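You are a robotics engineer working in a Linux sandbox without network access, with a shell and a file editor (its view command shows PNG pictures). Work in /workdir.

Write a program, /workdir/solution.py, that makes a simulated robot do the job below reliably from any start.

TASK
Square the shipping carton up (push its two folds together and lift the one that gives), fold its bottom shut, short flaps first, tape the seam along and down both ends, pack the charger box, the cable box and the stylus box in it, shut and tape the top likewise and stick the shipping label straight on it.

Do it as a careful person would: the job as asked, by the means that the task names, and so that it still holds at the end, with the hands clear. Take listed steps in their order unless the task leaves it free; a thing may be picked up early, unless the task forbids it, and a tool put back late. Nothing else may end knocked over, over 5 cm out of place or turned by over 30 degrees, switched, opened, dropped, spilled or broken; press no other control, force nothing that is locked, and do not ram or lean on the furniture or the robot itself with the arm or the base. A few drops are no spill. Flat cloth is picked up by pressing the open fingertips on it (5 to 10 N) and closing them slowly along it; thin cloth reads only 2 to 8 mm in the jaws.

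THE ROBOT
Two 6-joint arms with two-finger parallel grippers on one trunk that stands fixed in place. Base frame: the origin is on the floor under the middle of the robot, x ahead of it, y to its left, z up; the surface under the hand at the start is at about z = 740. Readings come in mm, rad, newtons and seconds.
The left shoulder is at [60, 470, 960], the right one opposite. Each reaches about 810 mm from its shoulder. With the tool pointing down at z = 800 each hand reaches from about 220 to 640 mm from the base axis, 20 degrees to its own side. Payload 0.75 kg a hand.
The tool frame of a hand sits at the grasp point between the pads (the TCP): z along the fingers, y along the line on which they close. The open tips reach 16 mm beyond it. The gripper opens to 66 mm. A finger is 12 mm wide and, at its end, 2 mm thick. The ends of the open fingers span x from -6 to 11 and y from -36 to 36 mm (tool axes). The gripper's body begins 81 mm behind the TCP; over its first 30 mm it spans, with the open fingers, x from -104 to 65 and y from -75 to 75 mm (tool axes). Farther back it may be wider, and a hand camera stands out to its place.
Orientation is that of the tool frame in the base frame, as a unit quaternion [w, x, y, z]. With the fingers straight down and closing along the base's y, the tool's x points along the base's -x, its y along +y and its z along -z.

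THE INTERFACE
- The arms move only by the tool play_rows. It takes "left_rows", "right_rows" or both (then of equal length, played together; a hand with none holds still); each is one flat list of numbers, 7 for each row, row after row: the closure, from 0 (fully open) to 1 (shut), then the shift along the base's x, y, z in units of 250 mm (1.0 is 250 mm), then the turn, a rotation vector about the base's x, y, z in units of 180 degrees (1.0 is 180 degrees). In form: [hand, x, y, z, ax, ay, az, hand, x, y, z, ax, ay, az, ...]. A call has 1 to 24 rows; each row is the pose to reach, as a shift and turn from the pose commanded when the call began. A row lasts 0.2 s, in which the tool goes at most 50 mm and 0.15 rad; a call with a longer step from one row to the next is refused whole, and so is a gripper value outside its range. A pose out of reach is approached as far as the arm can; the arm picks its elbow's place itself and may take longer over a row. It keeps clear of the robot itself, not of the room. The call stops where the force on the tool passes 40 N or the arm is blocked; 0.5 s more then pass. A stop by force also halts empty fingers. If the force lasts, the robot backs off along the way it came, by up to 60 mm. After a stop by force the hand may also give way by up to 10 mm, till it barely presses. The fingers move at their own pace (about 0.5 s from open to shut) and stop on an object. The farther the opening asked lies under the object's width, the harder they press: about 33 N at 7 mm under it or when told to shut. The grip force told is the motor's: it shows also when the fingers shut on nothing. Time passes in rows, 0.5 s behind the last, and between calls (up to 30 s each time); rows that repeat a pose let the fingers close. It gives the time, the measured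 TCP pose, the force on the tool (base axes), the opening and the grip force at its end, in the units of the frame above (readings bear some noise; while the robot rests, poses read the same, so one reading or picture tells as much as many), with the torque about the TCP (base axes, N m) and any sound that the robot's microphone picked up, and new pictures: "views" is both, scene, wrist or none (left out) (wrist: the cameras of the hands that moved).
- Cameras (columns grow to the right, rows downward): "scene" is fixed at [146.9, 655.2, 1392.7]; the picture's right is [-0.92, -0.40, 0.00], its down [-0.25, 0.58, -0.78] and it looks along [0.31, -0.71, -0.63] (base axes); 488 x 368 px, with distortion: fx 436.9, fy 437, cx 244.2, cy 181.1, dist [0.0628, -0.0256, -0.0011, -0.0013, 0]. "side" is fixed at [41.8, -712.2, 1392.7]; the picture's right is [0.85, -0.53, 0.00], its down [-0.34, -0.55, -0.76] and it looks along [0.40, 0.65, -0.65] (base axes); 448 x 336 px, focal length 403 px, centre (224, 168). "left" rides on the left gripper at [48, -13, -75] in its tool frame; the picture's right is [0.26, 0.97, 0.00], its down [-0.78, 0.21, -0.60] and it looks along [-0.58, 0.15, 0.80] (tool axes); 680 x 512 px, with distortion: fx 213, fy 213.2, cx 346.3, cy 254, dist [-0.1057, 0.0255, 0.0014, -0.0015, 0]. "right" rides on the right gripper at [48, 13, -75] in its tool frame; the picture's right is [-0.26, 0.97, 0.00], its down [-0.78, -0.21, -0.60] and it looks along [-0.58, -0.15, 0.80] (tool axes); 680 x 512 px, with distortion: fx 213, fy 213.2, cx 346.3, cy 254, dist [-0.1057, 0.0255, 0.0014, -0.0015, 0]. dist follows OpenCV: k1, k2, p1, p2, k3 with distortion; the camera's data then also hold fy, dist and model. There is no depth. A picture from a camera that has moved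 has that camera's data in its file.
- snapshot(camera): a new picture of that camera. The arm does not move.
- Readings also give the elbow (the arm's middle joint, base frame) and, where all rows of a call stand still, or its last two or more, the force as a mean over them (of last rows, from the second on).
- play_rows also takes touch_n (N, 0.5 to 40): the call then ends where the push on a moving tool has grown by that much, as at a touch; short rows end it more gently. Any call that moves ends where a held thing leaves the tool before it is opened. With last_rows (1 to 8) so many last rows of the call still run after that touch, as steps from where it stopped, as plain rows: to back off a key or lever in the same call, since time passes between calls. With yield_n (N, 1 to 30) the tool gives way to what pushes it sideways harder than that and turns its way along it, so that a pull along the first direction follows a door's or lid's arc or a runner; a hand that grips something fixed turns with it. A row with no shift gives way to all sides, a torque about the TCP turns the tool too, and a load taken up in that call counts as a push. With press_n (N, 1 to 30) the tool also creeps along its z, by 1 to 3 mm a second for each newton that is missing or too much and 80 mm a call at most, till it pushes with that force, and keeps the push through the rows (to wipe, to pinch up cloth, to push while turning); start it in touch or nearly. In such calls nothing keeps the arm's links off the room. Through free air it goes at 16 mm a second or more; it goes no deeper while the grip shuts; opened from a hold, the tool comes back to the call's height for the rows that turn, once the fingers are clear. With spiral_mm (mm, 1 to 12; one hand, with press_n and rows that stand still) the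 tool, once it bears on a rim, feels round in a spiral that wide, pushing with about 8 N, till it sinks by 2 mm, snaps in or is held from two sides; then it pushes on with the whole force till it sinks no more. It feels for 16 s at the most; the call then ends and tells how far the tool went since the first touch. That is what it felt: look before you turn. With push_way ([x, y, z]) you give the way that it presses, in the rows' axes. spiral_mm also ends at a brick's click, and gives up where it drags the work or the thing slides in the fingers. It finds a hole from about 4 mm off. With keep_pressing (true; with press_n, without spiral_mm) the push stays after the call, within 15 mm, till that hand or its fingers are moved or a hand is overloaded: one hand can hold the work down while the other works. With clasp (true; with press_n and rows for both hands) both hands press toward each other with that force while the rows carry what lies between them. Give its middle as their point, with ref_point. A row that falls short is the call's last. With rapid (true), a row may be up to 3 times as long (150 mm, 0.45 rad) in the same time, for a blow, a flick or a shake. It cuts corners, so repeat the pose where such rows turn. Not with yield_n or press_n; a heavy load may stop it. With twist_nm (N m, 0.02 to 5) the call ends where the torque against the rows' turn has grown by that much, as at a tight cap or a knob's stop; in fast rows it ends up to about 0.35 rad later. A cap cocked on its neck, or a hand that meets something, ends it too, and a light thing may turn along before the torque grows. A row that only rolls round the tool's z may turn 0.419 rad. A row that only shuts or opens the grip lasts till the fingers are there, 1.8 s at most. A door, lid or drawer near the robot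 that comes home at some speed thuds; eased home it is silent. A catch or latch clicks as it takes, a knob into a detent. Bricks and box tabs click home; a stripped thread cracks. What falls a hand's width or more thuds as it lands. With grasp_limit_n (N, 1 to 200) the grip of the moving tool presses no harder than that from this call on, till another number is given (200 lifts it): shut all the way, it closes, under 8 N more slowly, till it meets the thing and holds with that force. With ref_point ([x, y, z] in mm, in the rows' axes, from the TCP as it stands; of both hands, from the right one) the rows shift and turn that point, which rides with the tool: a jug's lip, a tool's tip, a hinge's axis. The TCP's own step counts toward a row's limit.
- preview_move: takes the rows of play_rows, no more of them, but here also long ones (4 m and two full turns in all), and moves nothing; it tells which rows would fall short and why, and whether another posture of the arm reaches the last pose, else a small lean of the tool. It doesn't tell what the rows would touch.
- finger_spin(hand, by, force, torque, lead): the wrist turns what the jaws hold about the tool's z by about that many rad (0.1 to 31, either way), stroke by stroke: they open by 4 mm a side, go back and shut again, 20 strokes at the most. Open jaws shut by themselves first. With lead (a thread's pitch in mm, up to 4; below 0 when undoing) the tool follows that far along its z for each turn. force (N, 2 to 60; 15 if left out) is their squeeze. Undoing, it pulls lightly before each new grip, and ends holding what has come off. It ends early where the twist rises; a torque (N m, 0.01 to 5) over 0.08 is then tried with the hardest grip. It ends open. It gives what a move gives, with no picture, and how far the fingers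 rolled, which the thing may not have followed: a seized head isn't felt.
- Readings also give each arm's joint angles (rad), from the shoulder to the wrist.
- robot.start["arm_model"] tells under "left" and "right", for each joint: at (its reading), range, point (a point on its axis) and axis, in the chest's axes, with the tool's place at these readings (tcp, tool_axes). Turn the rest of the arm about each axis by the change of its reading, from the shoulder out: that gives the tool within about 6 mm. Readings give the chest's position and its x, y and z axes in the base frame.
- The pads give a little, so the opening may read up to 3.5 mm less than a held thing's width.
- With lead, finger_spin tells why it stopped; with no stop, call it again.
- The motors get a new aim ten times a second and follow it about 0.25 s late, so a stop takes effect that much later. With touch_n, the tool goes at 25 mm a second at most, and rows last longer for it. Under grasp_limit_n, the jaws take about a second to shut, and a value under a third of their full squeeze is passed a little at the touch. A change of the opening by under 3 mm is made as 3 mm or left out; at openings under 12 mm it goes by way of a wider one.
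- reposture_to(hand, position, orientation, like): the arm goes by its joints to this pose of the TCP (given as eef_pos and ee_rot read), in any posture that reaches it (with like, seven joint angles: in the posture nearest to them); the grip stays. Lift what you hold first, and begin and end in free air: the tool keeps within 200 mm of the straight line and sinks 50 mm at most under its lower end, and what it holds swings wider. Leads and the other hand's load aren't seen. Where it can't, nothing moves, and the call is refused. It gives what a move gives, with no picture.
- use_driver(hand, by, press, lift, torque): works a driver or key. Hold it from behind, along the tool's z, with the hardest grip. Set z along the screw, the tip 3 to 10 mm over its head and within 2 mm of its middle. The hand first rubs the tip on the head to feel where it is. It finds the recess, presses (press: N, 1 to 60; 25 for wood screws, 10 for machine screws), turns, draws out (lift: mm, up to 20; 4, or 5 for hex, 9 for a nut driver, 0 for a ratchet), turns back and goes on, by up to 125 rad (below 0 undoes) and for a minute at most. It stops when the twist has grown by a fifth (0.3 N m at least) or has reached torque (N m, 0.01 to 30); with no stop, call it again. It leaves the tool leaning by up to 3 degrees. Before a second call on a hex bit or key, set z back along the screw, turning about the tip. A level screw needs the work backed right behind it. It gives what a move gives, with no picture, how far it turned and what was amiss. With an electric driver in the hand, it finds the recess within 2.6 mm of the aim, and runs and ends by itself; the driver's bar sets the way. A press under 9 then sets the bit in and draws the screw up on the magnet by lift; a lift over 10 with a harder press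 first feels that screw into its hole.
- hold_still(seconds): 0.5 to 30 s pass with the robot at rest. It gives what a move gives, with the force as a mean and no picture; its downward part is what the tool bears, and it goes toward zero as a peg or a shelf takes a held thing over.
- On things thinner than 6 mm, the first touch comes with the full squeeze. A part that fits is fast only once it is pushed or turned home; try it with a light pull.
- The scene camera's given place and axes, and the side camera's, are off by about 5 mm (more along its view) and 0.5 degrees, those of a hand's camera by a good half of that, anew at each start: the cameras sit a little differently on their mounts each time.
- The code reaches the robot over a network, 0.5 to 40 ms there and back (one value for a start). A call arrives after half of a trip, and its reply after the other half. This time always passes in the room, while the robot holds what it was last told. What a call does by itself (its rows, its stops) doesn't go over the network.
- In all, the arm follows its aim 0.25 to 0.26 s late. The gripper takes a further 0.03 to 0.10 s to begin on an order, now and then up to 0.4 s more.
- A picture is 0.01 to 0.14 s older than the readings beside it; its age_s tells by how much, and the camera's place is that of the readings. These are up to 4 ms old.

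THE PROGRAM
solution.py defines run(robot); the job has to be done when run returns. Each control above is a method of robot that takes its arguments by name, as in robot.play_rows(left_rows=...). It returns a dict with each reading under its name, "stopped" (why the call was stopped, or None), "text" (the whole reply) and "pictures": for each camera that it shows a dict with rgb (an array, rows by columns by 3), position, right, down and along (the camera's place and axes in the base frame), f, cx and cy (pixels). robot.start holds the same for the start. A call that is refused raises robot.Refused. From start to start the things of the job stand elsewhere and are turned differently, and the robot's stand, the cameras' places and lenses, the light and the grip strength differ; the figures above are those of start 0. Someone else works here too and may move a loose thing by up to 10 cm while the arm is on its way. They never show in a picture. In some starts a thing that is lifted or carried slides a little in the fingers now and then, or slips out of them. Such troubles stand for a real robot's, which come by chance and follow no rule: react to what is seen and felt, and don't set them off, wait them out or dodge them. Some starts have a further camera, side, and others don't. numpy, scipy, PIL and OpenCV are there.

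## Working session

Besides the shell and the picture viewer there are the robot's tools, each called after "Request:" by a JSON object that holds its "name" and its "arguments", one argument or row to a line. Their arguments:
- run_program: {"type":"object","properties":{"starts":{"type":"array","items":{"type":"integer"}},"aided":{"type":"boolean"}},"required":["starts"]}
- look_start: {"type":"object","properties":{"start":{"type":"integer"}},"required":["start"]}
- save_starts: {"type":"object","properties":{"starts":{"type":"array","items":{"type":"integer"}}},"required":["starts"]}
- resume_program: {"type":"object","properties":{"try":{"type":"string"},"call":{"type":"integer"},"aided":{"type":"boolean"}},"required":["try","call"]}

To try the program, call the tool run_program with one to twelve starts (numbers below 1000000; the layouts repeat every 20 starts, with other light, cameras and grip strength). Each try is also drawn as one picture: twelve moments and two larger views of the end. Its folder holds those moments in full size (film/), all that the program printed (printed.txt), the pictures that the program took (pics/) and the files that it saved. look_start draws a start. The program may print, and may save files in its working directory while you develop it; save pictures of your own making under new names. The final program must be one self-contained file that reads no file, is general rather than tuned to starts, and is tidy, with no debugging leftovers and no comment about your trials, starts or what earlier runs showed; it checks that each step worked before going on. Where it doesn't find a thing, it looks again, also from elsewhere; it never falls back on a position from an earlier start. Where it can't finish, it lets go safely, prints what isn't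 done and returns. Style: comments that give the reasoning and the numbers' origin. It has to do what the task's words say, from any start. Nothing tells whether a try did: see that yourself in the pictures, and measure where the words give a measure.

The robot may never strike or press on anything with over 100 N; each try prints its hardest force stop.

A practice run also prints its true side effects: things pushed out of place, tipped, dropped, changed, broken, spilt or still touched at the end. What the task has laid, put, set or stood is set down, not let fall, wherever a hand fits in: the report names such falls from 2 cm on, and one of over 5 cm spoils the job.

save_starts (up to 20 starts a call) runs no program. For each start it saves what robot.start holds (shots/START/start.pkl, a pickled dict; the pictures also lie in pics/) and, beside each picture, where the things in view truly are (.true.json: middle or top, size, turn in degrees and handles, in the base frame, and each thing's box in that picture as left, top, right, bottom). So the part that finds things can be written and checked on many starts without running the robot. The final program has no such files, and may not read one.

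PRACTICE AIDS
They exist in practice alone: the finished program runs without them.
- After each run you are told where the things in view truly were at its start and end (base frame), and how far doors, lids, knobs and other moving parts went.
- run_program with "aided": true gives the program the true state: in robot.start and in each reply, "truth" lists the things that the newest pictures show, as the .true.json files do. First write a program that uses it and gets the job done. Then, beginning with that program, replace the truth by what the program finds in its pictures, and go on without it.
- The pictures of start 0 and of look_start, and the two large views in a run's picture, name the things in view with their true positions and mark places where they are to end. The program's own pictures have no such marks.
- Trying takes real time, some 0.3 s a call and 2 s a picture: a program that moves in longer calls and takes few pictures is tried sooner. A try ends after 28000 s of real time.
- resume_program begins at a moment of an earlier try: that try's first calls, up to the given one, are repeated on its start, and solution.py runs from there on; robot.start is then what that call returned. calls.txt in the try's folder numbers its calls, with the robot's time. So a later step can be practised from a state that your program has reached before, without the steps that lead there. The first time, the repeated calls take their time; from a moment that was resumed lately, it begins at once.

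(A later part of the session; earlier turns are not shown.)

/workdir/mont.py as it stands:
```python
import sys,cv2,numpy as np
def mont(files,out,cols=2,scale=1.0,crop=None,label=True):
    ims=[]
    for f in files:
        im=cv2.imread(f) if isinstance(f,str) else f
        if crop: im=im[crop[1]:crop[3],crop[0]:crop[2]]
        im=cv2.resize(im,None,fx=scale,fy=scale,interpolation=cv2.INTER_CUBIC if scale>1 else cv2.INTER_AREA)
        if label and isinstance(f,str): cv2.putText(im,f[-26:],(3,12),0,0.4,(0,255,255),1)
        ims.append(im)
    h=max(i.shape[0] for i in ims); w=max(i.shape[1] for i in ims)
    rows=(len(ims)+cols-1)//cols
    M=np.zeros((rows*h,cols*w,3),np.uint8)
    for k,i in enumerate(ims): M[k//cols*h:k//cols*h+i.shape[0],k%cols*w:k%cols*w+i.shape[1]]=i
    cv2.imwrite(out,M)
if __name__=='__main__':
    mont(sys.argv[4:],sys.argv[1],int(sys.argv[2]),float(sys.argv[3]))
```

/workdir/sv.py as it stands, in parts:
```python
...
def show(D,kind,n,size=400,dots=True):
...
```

```bash
cd /workdir && cat src/60_boxes.py src/90_run.py
```

```text
# ------------------------------------------------------------------ the boxes

CONTACT = (2, 0, 12)        # the fingers toe in, so they hold at this point of the tool frame
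GENTLE, FIRM = 12, 200      # grip limits in N: for the light boxes, and none


def grasp_on(box, tilt, side):
    """The tool in the box's frame: from above across its width, the tips 13 mm down its sides."""
    return shift(0, 0, box.size[2] / 2 - 9) @ turn(EY, tilt) @ aim((0, 0, 0), -EZ, side * EY) @ pose(-vec(*CONTACT))


def holds_at(job, hand, box, frames, height=70, askew=((0, 0),)):
    """For each grasp how well the hand can take the box, or leave it, at one of these frames: {(tilt, side):
    (merit, joint angles above it, the frame, the opening)}. Jaws that close askew turn the box their way."""
    rig, found = job.rig, {}
    for tilt, side, frame, (yaw, lean) in itertools.product((0, 10, -10, 20, -20, 30, -30, 45, -45), (1, -1), frames, askew):
        frame, opening = frame @ turn(EZ, yaw) @ turn(EX, lean), min(box.size[1] + 16 + abs(yaw), 66)
        tool = frame @ grasp_on(box, tilt, side)
        merit, q, room = rig.rate(hand, [moved(tool, height * EZ), tool], (box.name, "arm"), opening - 9 * (height > 70), 9)
        merit -= 0.05 * abs(tilt) + 0.5 * abs(yaw)
        if room > -3 and merit > found.get((tilt, side), (-np.inf,))[0]:
            found[tilt, side] = merit, q, frame, opening
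    return found


def pickups(job, hand, box):
    return holds_at(job, hand, box, [box.frame]) or holds_at(
        job, hand, box, [box.frame], askew=((0, 12), (0, -12), (25, 0), (-25, 0), (25, 8), (-25, 8), (25, -8), (-25, -8)))


def free_spots(job, box, keep_out, near):
    """Places on the table with room for the box and the fingers, those nearest to a point first."""
    blocks = job.rig.blocks((box.name, "table")) + keep_out
    length, width, height = box.size
    balls = np.outer(np.linspace(width - length, length - width, 5) / 2, EX)
    spots = [flat_pose(x, y, yaw, TABLE + height / 2) for x in range(220, 600, 20) for y in range(-160, 440, 20)
             for yaw in (0, 45, 90, 135)]
    for spot in sorted(spots, key=lambda s: np.linalg.norm(s[:2, 3] - near)):
        centres = at(spot, balls)
        if (min(centres[:, 0].min() - job.front, job.left_edge - centres[:, 1].max()) > width / 2 + 10
                and clearance(np.c_[centres, np.full(5, width / 2 + 18)], blocks) > 0):
            yield spot


def carry(job, hand, box, starts, ends):
    """Take the box and set it down, by the best grasp that both ends allow; False if there is none.
    If the box has moved or gets lost, it is looked for anew."""
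    rig, arm = job.rig, job.rig.arms[hand]
    if not starts.keys() & ends.keys():
        return False
    way = max(starts.keys() & ends.keys(), key=lambda k: starts[k][0] + ends[k][0] - 2 * np.abs(starts[k][1] - ends[k][1]).sum())
    (_, above, seen, opening), (_, over, end, _), grasp, planned = starts[way], ends[way], grasp_on(box, *way), box.frame
    print('   carry',hand,box.name,way,round(yaw_of(inv(planned)@seen)),'merits %.0f %.0f'%(starts[way][0],ends[way][0]),end[:2,3].round())
    park(rig, HANDS[hand == "left"])
    rig.grip({hand: 66}, grasp_limit_n=FIRM)
    rig.travel(hand, above)
    # The second look comes at the last moment, with the fingertips just over the box.
    for height in (27, 0):
        if not sight_box(job, hand, box) or np.any(np.array(gap(planned, box.frame)) > (15, 0.2)):
            return lost(job, hand, box)
        arm.opening = opening
        rig.move({hand: moved(box.frame @ inv(planned) @ seen @ grasp, height * EZ)}, 60, rest=3)
        if height:
            rig.settle(hand)
    rig.grip({hand: 0}, grasp_limit_n=GENTLE)
    del rig.things[box.name]
    arm.load = np.c_[at(inv(grasp) @ inv(box.frame), box.balls()[:, :3]), box.balls()[:, 3]]
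    taken = arm.goal
    try:
        rig.move({hand: moved(taken, 70 * EZ)})
        rig.travel(hand, over)
        rig.move({hand: moved(end @ grasp, 25 * EZ)})
        rig.settle(hand)
    except Failed:
        if arm.width > 12:
            rig.travel(hand, above)
            end, over = taken @ inv(grasp), above
    if arm.width < 12:
        job.put(box, box.frame)
        return lost(job, hand, box)
    rig.line({hand: end @ grasp}, 50)
    rig.grip({hand: box.size[1] + 7}, grasp_limit_n=FIRM)
    arm.load = NO_LOAD
    job.put(box, flat_pose(*end[:2, 3], yaw_of(end), end[2, 3]))
    rig.move({hand: arm.true(over)})
    if job.carton and np.all(np.abs(at(inv(job.carton.frame), end[:3, 3])) < (WIDE / 2, LONG / 2, TOP)):
        find_box(job, box)
    return True


def lost(job, hand, box):
    arm = job.rig.arms[hand]
    arm.load = NO_LOAD
    job.rig.grip({hand: 66}, grasp_limit_n=FIRM)
    job.rig.move({hand: moved(arm.goal, max(TABLE + 85 - arm.goal[2, 3], 0) * EZ)})
    find_box(job, box)
    return True


def put_aside(job, hand, box, keep_out, near, suits):
    """Carry the box to a free spot near a point that suits what comes next; False if that cannot be done."""
    starts = pickups(job, hand, box)
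    spots = itertools.islice(free_spots(job, box, keep_out, near), 250 if starts else 0)
    return any(carry(job, hand, box, starts, holds_at(job, hand, box, [spot, spot @ turn(EZ, 180)])) for spot in spots if suits(spot))


def clear_away(job, keep_out):
    """Move the boxes that lie in the zones of the work to the left part of the table; the right hand brings to the
    middle those that the left one does not reach. Later the carton would bar the way to them."""
    for _ in range(12):
        in_way = [box for box in job.boxes.values() if clearance(box.balls(), keep_out) < 0 or not pickups(job, "left", box)]
        in_way.sort(key=lambda box: -box.frame[1, 3])
        if not (any(put_aside(job, "left", box, keep_out, vec(job.front + 120, 260), lambda spot: True) for box in in_way)
                or any(put_aside(job, "right", box, [], vec(job.front + 80, 0), lambda spot: holds_at(job, "left", box, [spot]))
                       for box in in_way if not pickups(job, "left", box))):
            return


def packed_frames(job, box):
    """Where a box is let go. The stylus and cable boxes lie side by side and the charger box across both, which
    leaves the short flaps room to swing. Off the middle the hand leans, to keep its body between the flaps."""
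    floor = job.carton.frame @ shift(0, 0, -RIM[LEFT] + 4 + box.size[2] / 2)
    if box.name == "charger box":
        return [floor @ shift(0, 0, job.boxes["cable box"].size[2]) @ turn(EZ, yaw) for yaw in (0, 180)]
    side = -1 if box.name == "stylus box" else 1
    return [floor @ shift(26 * side, 0, box.size[1] / 2 * np.sin(np.radians(lean)))
            @ turn(EY, -side * lean) @ turn(EZ, yaw) for lean in (8, 13) for yaw in (90, -90)]


def pack(job):
    """Only the right hand reaches into the carton; the left one brings it the boxes that lie too far."""
    for box in job.boxes.values():
        for _ in range(8):
            if box.packed:
                break
            sight_carton(job, ["right"])
            inside = holds_at(job, "right", box, packed_frames(job, box), 200)
            if not (carry(job, "right", box, pickups(job, "right", box), inside) or any(
                    put_aside(job, hand, box, [], vec(job.front + 80, 0),
                              lambda spot: holds_at(job, "right", box, [spot]).keys() & inside.keys()) for hand in HANDS)):
                raise Failed("no hand can bring the %s" % box.name)
        else:
            raise Failed("the %s is not packed" % box.name)
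    sight_carton(job)


# -------------------------------------------------------------- the whole job

BOXES = {"stylus box": (160, 32, 22), "cable box": (96, 45, 24), "charger box": (80, 52, 36)}   # in packing order


class Box:
    def __init__(self, name):
        self.name, self.size, self.frame, self.packed = name, BOXES[name], None, False

    def balls(self):
        length, width, _ = self.size
        return np.c_[at(self.frame, np.outer(np.linspace(width - length, length - width, 5) / 2, EX)), np.full(5, width / 2)]


class Job:
    """What is known of the things on the table; it keeps the arms' obstacles in step."""

    def __init__(self, rig):
        self.rig = rig
        self.boxes = {name: Box(name) for name in BOXES}
        self.label = None
        self.carton = None          # till the flat carton is opened
        self.doubts = []            # how else the carton may stand, till it is seen again

    def put(self, box, frame):
        box.frame = frame
        self.rig.things[box.name] = [block(frame, box.size)]

    def put_inside(self, box):
        box.packed = True
        self.rig.things.pop(box.name, None)

    def put_gun(self, frame):
        self.gun = frame
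        roll_ = [block(frame @ shift(38, 10, 0) @ turn(EZ, yaw), (106, 44, 58)) for yaw in (0, 45, 90, 135)]
        self.rig.things["gun"] = roll_ + [block(frame, (130, 45, 58), (90, -37, 0)), block(frame, (200, 24, 34), (-53, -17.5, 0))]

    def put_label(self, frame):
        self.label = frame
        # Its glue takes hold of anything that brushes it, so it gets a margin, and nothing may pass under its free end.
        self.rig.things["label"] = [block(frame, (LABEL[0] + 14, LABEL[1] + 14, 82), (0, 0, -34))]
        self.rig.things["feeder"] = [block(frame, (118, 120, 75), (26, 0, -37.5))]

    def put_leaflet(self, frame):
        self.rig.things["leaflet"] = [block(frame @ shift(0, s * 48, 133) @ turn(EX, s * 20), (420, 4, 282)) for s in (-1, 1)]

    def lay_flat(self, frame):
        self.flat = frame
        self.rig.things.update({"carton": [block(frame, (254, 370, 24))], "flaps": [], "worked flaps": []})

    def set_carton(self, carton, worked=()):
        self.carton = carton
        blocks = carton.blocks()
        self.rig.things["carton"] = blocks[:4] + blocks[8:]
        self.rig.things["flaps"] = [blocks[4 + k] for k in range(4) if k not in worked]
        self.rig.things["worked flaps"] = [blocks[4 + k] for k in worked]

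    def expect(self, carton):
        self.doubts.append(self.carton)
        self.set_carton(carton)


def lying_room(job, flat):
    """The least gap that the flat carton has here. Its near flaps may overhang the table, but not its walls."""
    corners = at(flat, [(x, y, 10) for x in (-117, 0, 117) for y in (-175, -60, 60, 175)])
    return min(clearance(np.c_[corners, np.full(12, 10)], job.rig.blocks(("carton", "table", *BOXES))),
               corners[:, 0].min() - job.front + 55)


def squaring_room(job, flat):
    """The least gap that the hands and the carton have while it is squared here and stood up at the site."""
    rig, skip = job.rig, ("carton", "table", "arm", *BOXES)
    swing = at(flat, [(x, y, z) for x in (-117, 117) for y in (-35, 100, 185, 280) for z in (60, 110, 150)])
    room = min(lying_room(job, flat), clearance(np.c_[swing, np.full(len(swing), 10)], rig.blocks(skip)))
    for hand, runs, opening in (("left", pin_runs, 0), ("right", scoop_runs, 66),
                                ("right", lambda f: lift_runs(lying(f).frame, job.site, -8), 24)):
        room = min(room, rig.best(hand, runs(flat), skip, opening)[2]) if room > 0 else room
    return room


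def plan(job):
    """Choose the site, where the carton stands for all later work, and the place where it is squared: the nearest
    one that has room even if the carton misses it by 6 mm and 2 degrees. The carton has to lie about straight,
    since a stretched arm is too soft."""
    job.site = flat_pose(max(385, job.front + 110), -212, 10)
    if abs(yaw_of(job.flat)) < 13 and (room := squaring_room(job, job.flat)) > 2:
        return room, job.flat
    places = [flat_pose(x, y, yaw) for x in range(300, 460, 10) for y in range(-390, -150, 20)
              for yaw in (-10, 0, 10, np.clip(yaw_of(job.flat), -10, 10))]
    best = (-8, None)
    for place in sorted(places, key=lambda f: np.dot(gap(f, job.flat), (1, 150))):
        room = np.inf
        for miss in ((-6, 0, 2), (6, 0, -2), (6, 0, 2), (-6, 0, -2)):
            room = min(room, squaring_room(job, place @ flat_pose(*miss, 0))) if room > best[0] else room
        best = max(best, (room, place), key=lambda b: b[0])
        if best[0] > 2:
            break
    if best[1] is None:
        raise Failed("no room to square the carton")
    return best


def make_room(job):
    room, place = plan(job)
    print('site', job.site[:2, 3], 'flat', job.flat[:2, 3], yaw_of(job.flat), 'place', place[:2, 3], yaw_of(place), room)
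    clear_away(job, zones(place, job.site) + zones(job.flat, job.site)[:1])
    for attempt in range(10):
        sight_flat(job); print('   flat', job.flat[:2, 3], round(yaw_of(job.flat), 1))
        if squaring_room(job, job.flat) > np.clip(room, -1, 2) - 1 and (abs(yaw_of(job.flat)) < 14 or attempt > 4):
            return clear_away(job, zones(job.flat, job.site))
        if not (gap(job.flat, place)[1] > 0.04 and swivel(job, place)):
            drag(job, place)
    raise Failed("the flat carton did not come to its place")


def square(job):
    """The carton's walls spring back, so they have to rest at 70 degrees at least."""
    for press in (0, 2, 3, 3):
        angle = 90 + job.carton.skew if job.carton else 0
        if angle > 70:
            return
        if job.carton:
            flat = job.carton.frame @ inv(lying(np.eye(4), angle).frame)
            job.flat = flat_pose(*flat[:2, 3], yaw_of(flat))
        if angle < 12:
            job.carton = None
            job.lay_flat(job.flat)
            make_room(job)
        open_up(job, angle if job.carton else 2, press)
        sight_carton(job)
    raise Failed("the carton does not stay open")


def back_off(job):
    """After a mishap the gun goes back to its place, and the hands let go and draw back the way they point."""
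    rig = job.rig
    for hand, arm in reversed(rig.arms.items()):
        with contextlib.suppress(Failed, rig.robot.Refused):
            if len(arm.load) == len(GUN_BALLS) and arm.width > 12:
                rig.line({hand: moved(arm.goal, vec(0, -40, max(TABLE + 420 - arm.goal[2, 3], 0)))})
                return_gun(job)
        with contextlib.suppress(Failed, rig.robot.Refused):
            arm.load = NO_LOAD
            rig.grip({hand: min(arm.width + 14, 66)}, grasp_limit_n=FIRM)
            if arm.goal[2, 3] < TABLE + 280:
                rig.line({hand: arm.goal @ shift(0, 0, -55)})
                rig.line({hand: moved(arm.goal, 50 * EZ)})
    for doubt in job.doubts:
        rig.things["carton"] += doubt.blocks()
    for hand in HANDS:
        with contextlib.suppress(Failed, rig.robot.Refused):
            park(rig, hand)
    if job.carton and "gun" not in rig.things:
        with contextlib.suppress(Failed, rig.robot.Refused):
            seek_gun(job)


def finish(job):
    for hand in HANDS:
        park(job.rig, hand)


STEPS = [("finding the things", survey), ("squaring the carton", square), ("standing it up", stand_up),
         ("folding the bottom shut", fold_shut), ("taping the bottom", tape), ("turning it over", turn_over),
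         ("opening the top", splay), ("packing", pack), ("folding the top shut", fold_shut), ("taping the top", tape),
         ("labelling", stick_label), ("clearing the hands", finish)]


def work_at(job, name, step, attempts=7):
    """Each step goes on from what the cameras show, so after a mishap it is simply begun again."""
    for attempt in range(attempts):
        try:
            if attempt and job.carton:
                sight_carton(job)
            step(job)
            return True
        except Exception as trouble:
            print("Trouble with %s: %s." % (name, trouble))
            back_off(job)
    return False


def run(robot):
    job = Job(Rig(robot))
    for k, step in enumerate(STEPS):
        if not work_at(job, *step):
            print("Not done: " + ", ".join(name for name, _ in STEPS[k:-1]) + ".")
            return
    print("The carton is packed, taped and labelled.")
```

```bash
cd /workdir && grep -n "gaps\|TROUBLE\|^==" runs/093_start24/out.txt | cut -c1-220 | head -50; ls runs/093_start24
```

```text
1:== 0 finding the things
13:== 1 squaring the carton
46:== 2 standing it up
51:== 3 folding the bottom shut
85:== 4 taping the bottom
88:   gaps [-165 -155 -145 -135 -125 -115 -105  -95  -85  -75  -65  -55  -45  -35  -25  -15   -5    5   15   25   35   45   55   65   75   85   95  105  115  125  135  145  155  165]
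129:   gaps [-165 -155 -145 -135 -125   45   55   65   75   85   95  105  115  125  135  145  155  165]
167:   gaps [-165 -155 -145 -135 -125   45   55   65   75   85   95  105  115  125  135  145  155  165]
214:   gaps [-165 -155 -145 -135 -125   45   55   65   75   85   95  105  115  125  135  145  155  165]
264:   gaps [-165 -155 -145 -135 -125   45   55   65   75   85   95  105  115  125  135  145  155  165]
314:   gaps [-165 -155 -145 -135 -125   45   55   65   75   85   95  105  115  125  135  145  155  165]
364:   gaps [-165 -155 -145 -135 -125   65   75   85   95  105  115  125  135  145  155  165]
414:   gaps [-165 -155 -145 -135 -125   65   75   85   95  105  115  125  135  145  155  165]
458:   gaps [ 65  75  85  95 105 115 125 135 145 155 165]
464:   gaps [-165 -155 -145 -135 -125 -115 -105  -95  -85  -75  -65  125  135  145  155  165]
470:   gaps [-165 -155 -145 -135 -125 -115 -105  -95  -85  -75  -65  125  135  145]
514:   gaps [-165 -155 -145 -135 -125  125  135  145]
559:Trouble with taping the bottom: the tape has gaps.
560:#999 TROUBLE Failed('the tape has gaps') work_at:2557 tape:2273
566:   gaps [-165 -155 -145 -135 -125  115  125  135  145]
610:   gaps [125 135 145]
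616:   gaps [-145 -135 -125 -115  125  135  145  155  165]
622:   gaps [-135 -125 -115]
669:   gaps []
671:== 5 turning it over
689:== 6 opening the top
696:== 7 packing
759:== 8 folding the top shut
789:== 9 taping the top
792:   gaps [-145 -135 -125 -115 -105  -95  -85  -75  -65  -55  -45  -35  -25  -15   -5    5   15   25   35   45   55   65   75   85   95  105  115  125  135  145]
801:#1545 TROUBLE Failed('a move was stopped (stopped in row 10 (right hand): the held thing left the tool; the commanded pose is now the measured one)') work_at:2557 tape:2269 lay_strip:2202 take_gun:2083 move:466
809:   gaps [-145 -135 -125 -115 -105  -95  -85  -75  -65  -55  -45  -35  -25  -15   -5    5   15   25   35   45   55   65   75   85   95  105  115  125  135  145]
855:   gaps [ 45  55  65  75  85  95 105 115 125 135 145]
863:   gaps [-145 -135 -125 -115 -105  -95  -85  -75  -65  -55  -45  135  145  155  165]
871:   gaps [-145 -135 -125 -115 -105  -95  -85  -75  -65  -55  -45]
912:   gaps [-125 -115]
959:   gaps []
961:== 10 labelling
986:== 11 clearing the hands
calls.txt
data.pkl
film
film.png
log.pkl
out.txt
pics
printed.txt
solution.py
state_1192.pkl
state_1244.pkl
state_1258.pkl
state_1450.pkl
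state_1525.pkl
state_157.pkl
state_177.pkl
state_1831.pkl
state_1889.pkl
state_1891.pkl
state_276.pkl
state_68.pkl
```

```bash
cd /workdir && cat src/55_see_carton.py && grep -v "watch\|share" runs/093_start35/out.txt | cut -c1-200 | head -30
```

```text
# ------------------------------------------------------ seeing the carton
# Card differs little from the wood, so the carton is found by its edges alone.

def exposed(view, points, blocks):
    """Which points on the carton's edges its own panels do not hide."""
    sight = points - view.camera[:3, 3]
    return first_hit(view.camera[:3, 3], sight, blocks) > np.linalg.norm(sight, axis=1) - 6


def search_place(views, carton, reach, turns, step):
    """The carton shifted and turned to where its edges find most support."""
    spots = np.dstack(np.meshgrid(*[np.arange(-reach, reach + 1, step)] * 2, 0)[:3]).reshape(-1, 1, 3)
    best = (-np.inf, None)
    for yaw in turns:
        turned = carton.changed(yaw=yaw)
        points, tangents = edge_points(turned.edges(), 4)
        scores = 0
        for view in views:
            shown = exposed(view, points, turned.blocks())
            scores = scores + view.support(spots + points[shown], tangents[shown]).sum(1)
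        best = max(best, (scores.max(), turned.changed(*spots[scores.argmax(), 0, :2])), key=lambda b: b[0])
    return best[1]


def search_flaps(views, carton):
    """Set each upper flap to the angle with most support; one that no camera sees stays as it is thought to be."""
    for side in (FAR, NEAR, LEFT, RIGHT):
        if side % 2 and carton.flaps[UPPER_FLAPS, [FAR, NEAR]].min() > 35:
            break
        angles = np.arange(-80, 111 if side % 2 else 91, 2.5)
        points, tangents = edge_points([edge for a in angles for edge in carton.flap_edges(side, angle=a)], 6)
        # The other flaps' angles are in doubt too, so only the long ones count as hiding the short ones.
        blocks = carton.blocks()[:4] + (carton.blocks()[4:8:2] if side % 2 else [])
        scores = sum(view.support(points, tangents) * exposed(view, points, blocks) for view in views)
        scores = scores.reshape(len(angles), -1).sum(1) - np.minimum(np.abs(angles - carton.flaps[UPPER_FLAPS, side]) / 10, 3)
        carton.flaps[UPPER_FLAPS, side] = angles[scores.argmax()]


def fit_carton(views, carton, reaches):
    @functools.cache
    def model(d):
        changed = carton.changed(*d)
        return edge_points(changed.edges(), 7), changed.blocks()

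    def outline(d, view):
        (points, tangents), blocks = model(tuple(d))
        return points, tangents, exposed(view, points, blocks)

    d, share = fit_edges(views, [view.tones for view in views], outline, np.zeros(8), (8, 8, 5, 6, 8, 8, 8, 8), reaches, False)
    return carton.changed(*d), share


def measure_carton(views, guess, wide):
    """The carton as the views show it, from a guess at it; and the share of its edges that were found."""
    reach, turns = (120, range(-44, 45, 4)) if wide else (36, range(-12, 13, 3))
    carton = search_place(views, guess, reach, turns, 6)
    for reaches in ((6, 4), (4, 3)):
        if not carton.taped:
            search_flaps(views, carton)
        carton, share = fit_carton(views, carton, reaches)
    return carton, share


def tape_gaps(job, views):
    """Where the views show no tape: mm along the seam from its middle, going on down the end walls.
    Tape is less blue than the card on both sides of it, by 0.3 in glare and 0.9 in shade."""
    along = np.arange(-165, 166, 10)
    points = at(job.carton.frame, [[(x, np.clip(y, -END - 2, END + 2), TOP + 1 - max(abs(y) - END, 0)) for y in along]
                                   for x in (-44, -6, 6, 44)])
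    contrast, count = 0, 0.01
    for view in views:
        pixels = view.project(points)
        seen = (view.sees(pixels, points) & exposed(view, points.reshape(-1, 3), job.carton.blocks()).reshape(4, -1)).all(0)
        contrast, count = contrast + seen * (vec(1, -1, -1, 1) / 2 @ view.sample(view.tones, pixels)[..., 1]), count + seen
    return along[ndimage.binary_opening(contrast / count < 0.2, (1, 1))]
== 0 finding the things
14 [4.2 2.7 2.2 2.7 4.5 5.3 2.9 4.7 6.2 4.  3.1 5.5 4.  3.6]
   fixed scene [ 0.3  0.9 -1.1 -0.3  0.4  0.1]
   fixed side [ 0.3  0.2 -0.3 -0.3  0.2  0. ]
#64 seek_gun err -5 -2 1.2
#64 survey front 180 left 342 err -3 -0 -0.2 | err -5 -2 1.2 | err -3 -3 -1.3 | err 2 -6 0.9 | err -3 -3 1.3 | err -2 -4 -0.1
   cpu 20 t 153 saved at 64
== 1 squaring the carton
site [ 385. -212.] flat [ 368.9 -329.6] -18.18303620030329 place [ 340. -330.] -10.0 3.0654902796257772
   carry left charger box (45, -1) 0 merits 4 10 [300. 260.]
#67 sight_box err -3 -3 -0.6 (80, 52, 36)
#70 sight_box err -3 -1 -0.6 (80, 52, 36)
#86 sight_flat err -3 0 -0.3
   flat [ 368.7 -329.1] -18.3
   approach right 0 of 1 gap 17 [ 0.4  0.6  1.5  0.1  0.6 -0.1]
  #89 SLID shipping carton [395.0, -259.0, 742.0] -108.0 -> [376.0, -254.0, 742.0] -100.0 since 88
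#94 sight_flat err -4 -1 -0.3
   flat [ 358.4 -327.8] -10.3
   approach right 1 of 4 gap 79 [ 0.4  0.2  2.2  0.   0.8 -1. ]
#108 sight_flat err -4 -1 -0.3
   flat [ 341.3 -329.8] -11.3
   approach left 10 of 16 gap 4 [ 1.   0.9  1.2  0.4  0.4 -2.1]
   approach right 0 of 2 gap 27 [-0.5  0.1  2.4  0.6  0.9 -0.8]
   ready [  -0.9 -201.6    7.7]
#121  l[ 373 -134  751] e[ 2 -1  5] F[-4  6  8] w0 r[ 309 -507  778] e[ 0  0 -1] F[ 8 -5 -9] w66 C [ 360 -256  742] y-101 t0 wall 2,2 b:0,0,0?,0 t:0,0,0?,0
   pushed [   5.  -173.9   13.6] up 0.0 apart 369.8 inward 27
#127  l[ 392 -133  751] e[23 10  5] F[-4 23 14] w0 r[ 320 -480  783] e[  2 -15  -1] F[  4 -26  -7] w66 C [ 372 -249  742] y-103 t0 wall 4,4 b:0,0,0,0 t:0,0,0?,0
   lifted [   1.7 -160.3   65.9] apart 362.9 inward 20
#129 23 l[ 394 -133  751] e[25 10  5] F[-2 17 10] w0 r[ 319 -470  837] e[ 1 -6 -1] F[-2 -7 -8] w66 C [ 372 -249  742] y-103 t0 wall 24,24 b:0,0,0,0 t:0,0,0?,0
#130 82 l[ 392 -132  751] e[22 10  5] F[14 -5 -2] w0 r[ 341 -369  929] e[ 3 -1  4] F[ 2 -6 13] w65 C [ 369 -250  742] y-103 t0 wall 82,82 b:0,0,0,0 t:0,0,0?,0
```

```bash
cd /workdir && sed -n 85,170p runs/093_start24/out.txt | cut -c1-230; cat ld.py
```

```text
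== 4 taping the bottom
   carton share 0.81
#281 sight_carton [ 390. -216.  866.] y9 err [0 4 0 0 0 0] skew 0 (0) [52 91 53 91] ([51 91 52 93])
   gaps [-165 -155 -145 -135 -125 -115 -105  -95  -85  -75  -65  -55  -45  -35  -25  -15   -5    5   15   25   35   45   55   65   75   85   95  105  115  125  135  145  155  165]
   approach right 0 of 2 gap 83 [-0.5  0.1  2.2 -0.   0.9 -0.6]
   gun share 0.77
#285 sight_gun err -1 -0 0.9
   gun share 0.82
#289 sight_gun err 1 1 0.2
   hold share 0.79
#299 sight_hold lean 45.5 (45.8) handle [ 9. -1. 17.] roller err [-0.  3.  3.]
   carton share 0.64
#304 sight_carton [ 390. -218.  866.] y9 err [1 2 0 0 0 1] skew -0 (0) [51 84 50 91] ([51 91 52 93])
   approach left 0 of 4 gap 151 [ 1.   0.7  0.9  0.5  0.7 -0.6]
#309 (20, 45, 36) roller [ 1. 10. 39.] phi 34 lean -1 play -1 e [ 1. -3. -4.] C [ 389. -220.] 9 
   hold share 0.75
#311 sight_hold lean 45.3 (45.6) handle [ 9. -1. 17.] roller err [ 3.  2. -0.]
#311 ('steer', 20, 30, 36) roller [ 1. 12. 24.] phi 35 lean -1 play -0 e [ 1. -2. -4.] C [ 389. -220.] 9 
   hold share 0.77
#313 sight_hold lean 45.4 (45.2) handle [ 9. -1. 17.] roller err [ 2.  1. -2.]
#313 ('steer', 20, 30, 36) roller [ 0. 18. 28.] phi 36 lean -1 play -0 e [ 0. -1. -5.] C [ 389. -220.] 9 
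#314 (20, -4, 36) roller [ 7. 30. 11.] phi 39 lean 1 play 1 e [ 1. -0.  7.] C [ 389. -220.] 9 rip
#315 (-109, -4, 10) roller [  6. -74.  11.] phi 19 lean 1 play 6 e [-1.  1. 10.] C [ 389. -221.] 9 rip, rip, rip
   hold share 0.81
#316 sight_hold lean 45.9 (46.1) handle [ 9. -0. 16.] roller err [0. 2. 0.]
#317 (-115, -4, 10) roller [  10. -106.   11.] phi 12 lean 2 play 6 e [ 0.  2. 14.] C [ 389. -221.] 9 rip
#319 (-139, 4, 78) roller [  -4. -154.  -30.] phi 70 lean -1 play -1 e [-2.  0. -3.] C [ 389. -220.] 9 
   hold share 0.74
#321 sight_hold lean 46.4 (46.4) handle [10. -1. 17.] roller err [5. 2. 4.]
#321 ('steer', -134, -4, 78) roller [  -6. -149.  -37.] phi 70 lean -2 play -2 e [-1. -0. -2.] C [ 389. -220.] 9 
   hold share 0.71
#323 sight_hold lean 46.4 (46.0) handle [10. -1. 17.] roller err [5. 2. 3.]
#323 ('steer', -134, -4, 78) roller [  -0. -140.   -9.] phi 77 lean -0 play -2 e [-2. -1. -3.] C [ 389. -220.] 9 
   hold share 0.70
#325 sight_hold lean 46.6 (46.0) handle [10. -1. 17.] roller err [4. 0. 2.]
#325 ('steer', -134, -4, 78) roller [  -0. -138.   -7.] phi 78 lean -0 play -1 e [-2. -1. -4.] C [ 389. -220.] 9 
#326 (-111, 0, 78) roller [   4. -125.  -22.] phi 73 lean 0 play -6 e [ 0. -3. -2.] C [ 389. -220.] 9 
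#327 (-111, -46, 78) roller [   4. -126.  -69.] phi 72 lean 0 play -6 e [ 1. -3. -0.] C [ 389. -220.] 9 
#328 (-243, -45, 40) roller [  -2. -263.  -61.] phi 35 lean -1 play -6 e [-1. -1. -6.] C [ 389. -220.] 9 snap
#329 (-223, 60, 20) roller [   4. -236.   51.] phi 18 lean 0 play -4 e [ 2. -4. -6.] C [ 389. -220.] 9 
   gun share 0.78
#339 sight_gun err 4 1 0.3
   carton share 0.69
#345 sight_carton [ 390. -216.  866.] y9 err [1 4 0 0 0 0] skew 0 (0) [90 90 90 90] ([90 92 90 93])
   gaps [-165 -155 -145 -135 -125   45   55   65   75   85   95  105  115  125  135  145  155  165]
   approach right 0 of 2 gap 81 [-0.5  0.1  2.2 -0.   0.9 -0.6]
   gun share 0.78
#350 sight_gun err 2 1 0.2
   gun share 0.87
#353 sight_gun err 2 1 0.2
   hold share 0.80
#362 sight_hold lean 48.4 (49.2) handle [ 8. -1. 16.] roller err [0. 3. 4.]
   carton share 0.62
#367 sight_carton [ 390. -219.  866.] y9 err [1 1 0 0 0 1] skew 0 (0) [90 90 90 90] ([90 92 90 93])
   approach left 0 of 4 gap 152 [ 1.   0.7  0.9  0.5  0.7 -0.6]
#371 (20, 45, 36) roller [ 3. 11. 35.] phi 34 lean -1 play -1 e [ 3. -1. -8.] C [ 389. -221.] 9 
   hold share 0.79
#373 sight_hold lean 48.3 (48.2) handle [ 8. -1. 16.] roller err [ 2.  1. -0.]
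#373 ('steer', 20, 30, 36) roller [ 4. 15. 19.] phi 35 lean -1 play -0 e [  3.   1. -10.] C [ 389. -221.] 9 
   hold share 0.79
#375 sight_hold lean 48.1 (48.6) handle [ 8. -1. 16.] roller err [3. 3. 1.]
#375 ('steer', 20, 30, 36) roller [-2. 15. 28.] phi 35 lean -1 play -1 e [  3.   0. -11.] C [ 389. -221.] 9 
#376 (20, -4, 36) roller [ 9. 33. 12.] phi 41 lean 1 play 2 e [ 4. -1.  5.] C [ 389. -221.] 9 rip
#377 (-109, -4, 10) roller [  8. -71.  11.] phi 20 lean 1 play 6 e [1. 2. 9.] C [ 389. -221.] 9 rip, rip
   hold share 0.83
#378 sight_hold lean 48.9 (48.9) handle [ 7. -1. 15.] roller err [ 1.  4. -0.]
#379 (-115, -4, 10) roller [  10. -102.   11.] phi 13 lean 1 play 7 e [ 0.  2. 14.] C [ 389. -221.] 9 rip
#381 (-139, 4, 78) roller [  -5. -157.  -34.] phi 68 lean -2 play -2 e [-1. -0. -4.] C [ 389. -221.] 9 
   hold share 0.73
#383 sight_hold lean 50.3 (50.0) handle [ 9. -1. 16.] roller err [4. 2. 3.]
#383 ('steer', -134, -4, 78) roller [  -6. -150.  -40.] phi 69 lean -2 play -2 e [-0.  0. -4.] C [ 389. -221.] 9 
   hold share 0.72
#385 sight_hold lean 50.5 (49.2) handle [ 9. -1. 15.] roller err [ 5.  2. -1.]
#385 ('steer', -134, -4, 78) roller [   3. -140.   -8.] phi 77 lean 0 play -2 e [ 1.  0. -5.] C [ 389. -221.] 9 
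#386 (-112, 0, 78) roller [   2. -125.  -16.] phi 75 lean -0 play -4 e [ 2. -4. -4.] C [ 389. -221.] 9 
#387 (-112, -45, 78) roller [   5. -125.  -65.] phi 74 lean 0 play -5 e [ 2. -3. -4.] C [ 389. -221.] 9 
#388 (-243, -45, 40) roller [   1. -260.  -59.] phi 36 lean -1 play -5 e [ 2. -2. -7.] C [ 389. -221.] 9 snap
#389 (-223, 60, 20) roller [   0. -241.   50.] phi 17 lean -1 play -5 e [ 2. -2. -8.] C [ 389. -221.] 9 
   gun share 0.81
#400 sight_gun err 5 -0 1.1
   carton share 0.70
#406 sight_carton [ 389. -217.  866.] y9 err [0 4 0 0 0 0] skew 1 (0) [90 90 90 90] ([90 92 90 93])
   gaps [-165 -155 -145 -135 -125   45   55   65   75   85   95  105  115  125  135  145  155  165]
   approach right 0 of 2 gap 84 [-0.5  0.1  2.2 -0.   0.9 -0.7]
   gun share 0.82
#412 sight_gun err 0 -0 0.5
import glob,pickle,json,os
for f in sorted(glob.glob("/workdir/src/*.py")): exec(compile(open(f).read(),f,"exec"))
from mont import mont
np.set_printoptions(precision=2,suppress=True,linewidth=200)
def last(k=1): return sorted(glob.glob('runs/*'))[-k]
def rpose(r,h):
    w,x,y,z=r[h+'_ee_rot']; return pose(r[h+'_eef_pos'],Rotation.from_quat([x,y,z,w]).as_matrix())
def q6(r,h): return np.array(r[h+'_joint angles'])[[0,1,3,4,5,6]]
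def things(s):
    T={}
    for f in glob.glob(f'shots/{s}/pics/*.true.json'):
        for t in json.load(open(f))['things']: T[t['name']]=t
    return T
def load(D): return pickle.load(open(D+'/log.pkl','rb'))
def plane(v,T,u0,u1,v0,v1,s=2,grid=20,gain=1.0):
    "picture of the plane z=0 of frame T; columns = T's x, rows = T's y"
    X,Y=np.meshgrid(np.arange(u0,u1,1/s),np.arange(v0,v1,1/s)); P=at(T,np.dstack([X,Y,0*X]))
    im=np.clip(v.sample(v.rgb,v.project(P))*gain,0,255).astype(np.uint8)[:,:,::-1].copy()
    if grid:
        for x in range(-1000,1000,grid):
            if u0<x<u1: im[::3,int((x-u0)*s)]=(0,255,255); cv2.putText(im,str(x),(int((x-u0)*s)+1,10),0,.33,(0,0,255),1)
            if v0<x<v1: im[int((x-v0)*s),::3]=(0,255,255); cv2.putText(im,str(x),(0,int((x-v0)*s)-1),0,.33,(0,0,255),1)
    return im
def views(f):
    out=[]
    for d in pickle.load(open(f,'rb')):
        v=View.__new__(View); vars(v).update(d); out.append(v)
    return out
def bgr(v): return np.clip(v.rgb,0,255).astype(np.uint8)[:,:,::-1].copy()
exec(open('/workdir/exp/h.py').read().replace('precision=1','precision=1'))
class _R: pass
def replay(D,n):
    "Rig-like state at reply n of run D"
    L=load(D); R=_R(); R.truth={}; R.n=n
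    for d in L[:n]:
        for t in d.get('truth') or []: R.truth[t['name']]=dict(t,n=d['n'])
        if 'left_eef_pos' in d: R.start=dict(d,pictures={})
    g=Rig(R); RIG[:]=[g]
    for h in HANDS: g.arms[h].error=L[n-1]['err'][h]
    return g
exec(open('/workdir/exp/go.py').read())
def offline(f):
    S=pickle.load(open(f,'rb')); R=_R(); R.truth=S['truth']; R.n=0; R.start=pickle.load(open('/workdir/shots/0/start.pkl','rb'))
    g=Rig(R); RIG[:]=[g]; g.things=S['things']
    for h in HANDS: vars(g.arms[h]).update(S['arms'][h])
    return restore(g,S)
def records(D,kind=None):
    out=[]
    with open(D+'/data.pkl','rb') as f:
        while True:
            try: r=pickle.load(f)
            except EOFError: return out
            if kind is None or r['kind']==kind: out.append(r)
def rviews(r):
    out=[]
    for d in r['views']:
        v=View.__new__(View); vars(v).update(d); v.rgb=cv2.imdecode(d['png'],1); v.free=cv2.imdecode(d['fpng'],0); v.prepare(); out.append(v)
    return out
def rjob(r):
    R=_R(); R.truth=r['truth']; R.n=r['n']; R.start=pickle.load(open('/workdir/shots/0/start.pkl','rb'))
    g=Rig(R); RIG[:]=[g]; g.things=dict(r['things']); g.fixed=r['fixed']
    for h in HANDS: vars(g.arms[h]).update(r['arms'][h])
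    return restore(g,r)
def survey_dir(s): return sorted(glob.glob('/workdir/runs/07[789]_start%d'%s))[-1]
def drift(D):
    "calibrated frame <- true frame"
    r=next(iter(records(D,'survey'))); t=r['truth']['shipping carton']; F=flat_pose(*t['centre'][:2],t['yaw'])@turn(EZ,90)@shift(0,-74,0)
    return r['job']['flat']@inv(F)
def overlay(v,segs,img=None,size=300,colour=(0,255,0),pad=12,n=12):
    "crop round the segments, with dots on them"
    P=edge_points(segs,n)[0]; px=v.project(P); ok=px[:,0]>-500
    if ok.sum()<3: return np.zeros((size,size,3),np.uint8)
    px=px[ok]; H,W=v.rgb.shape[:2]; lo=np.maximum(px.min(0),0); hi=np.minimum(px.max(0),(W,H)); c=(lo+hi)/2; r=max((hi-lo).max()/2+pad,10); k=size/2/r
    im=cv2.warpAffine(bgr(v) if img is None else img,np.array([[k,0,size/2-k*c[0]],[0,k,size/2-k*c[1]]]),(size,size),flags=cv2.INTER_LINEAR)
    for p in (px-c)*k+size/2: cv2.circle(im,(int(round(p[0])),int(round(p[1]))),1,colour,-1)
    return im
def tile(ims,cols,f='v/a.png'):
    ims=list(ims)+[np.zeros_like(ims[0])]*(-len(ims)%cols); cv2.imwrite(f,np.vstack([np.hstack(ims[i:i+cols]) for i in range(0,len(ims),cols)]))
```

```bash
cd /workdir && python3 - <<'E'
import sys
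sys.argv=['x']
from sv import *
cv2.imwrite('/tmp/a.png',np.vstack([show('runs/093_start24','sight_carton',n,400,False) for n in (345,406,720)]))
E
```

```text
(no output)
```

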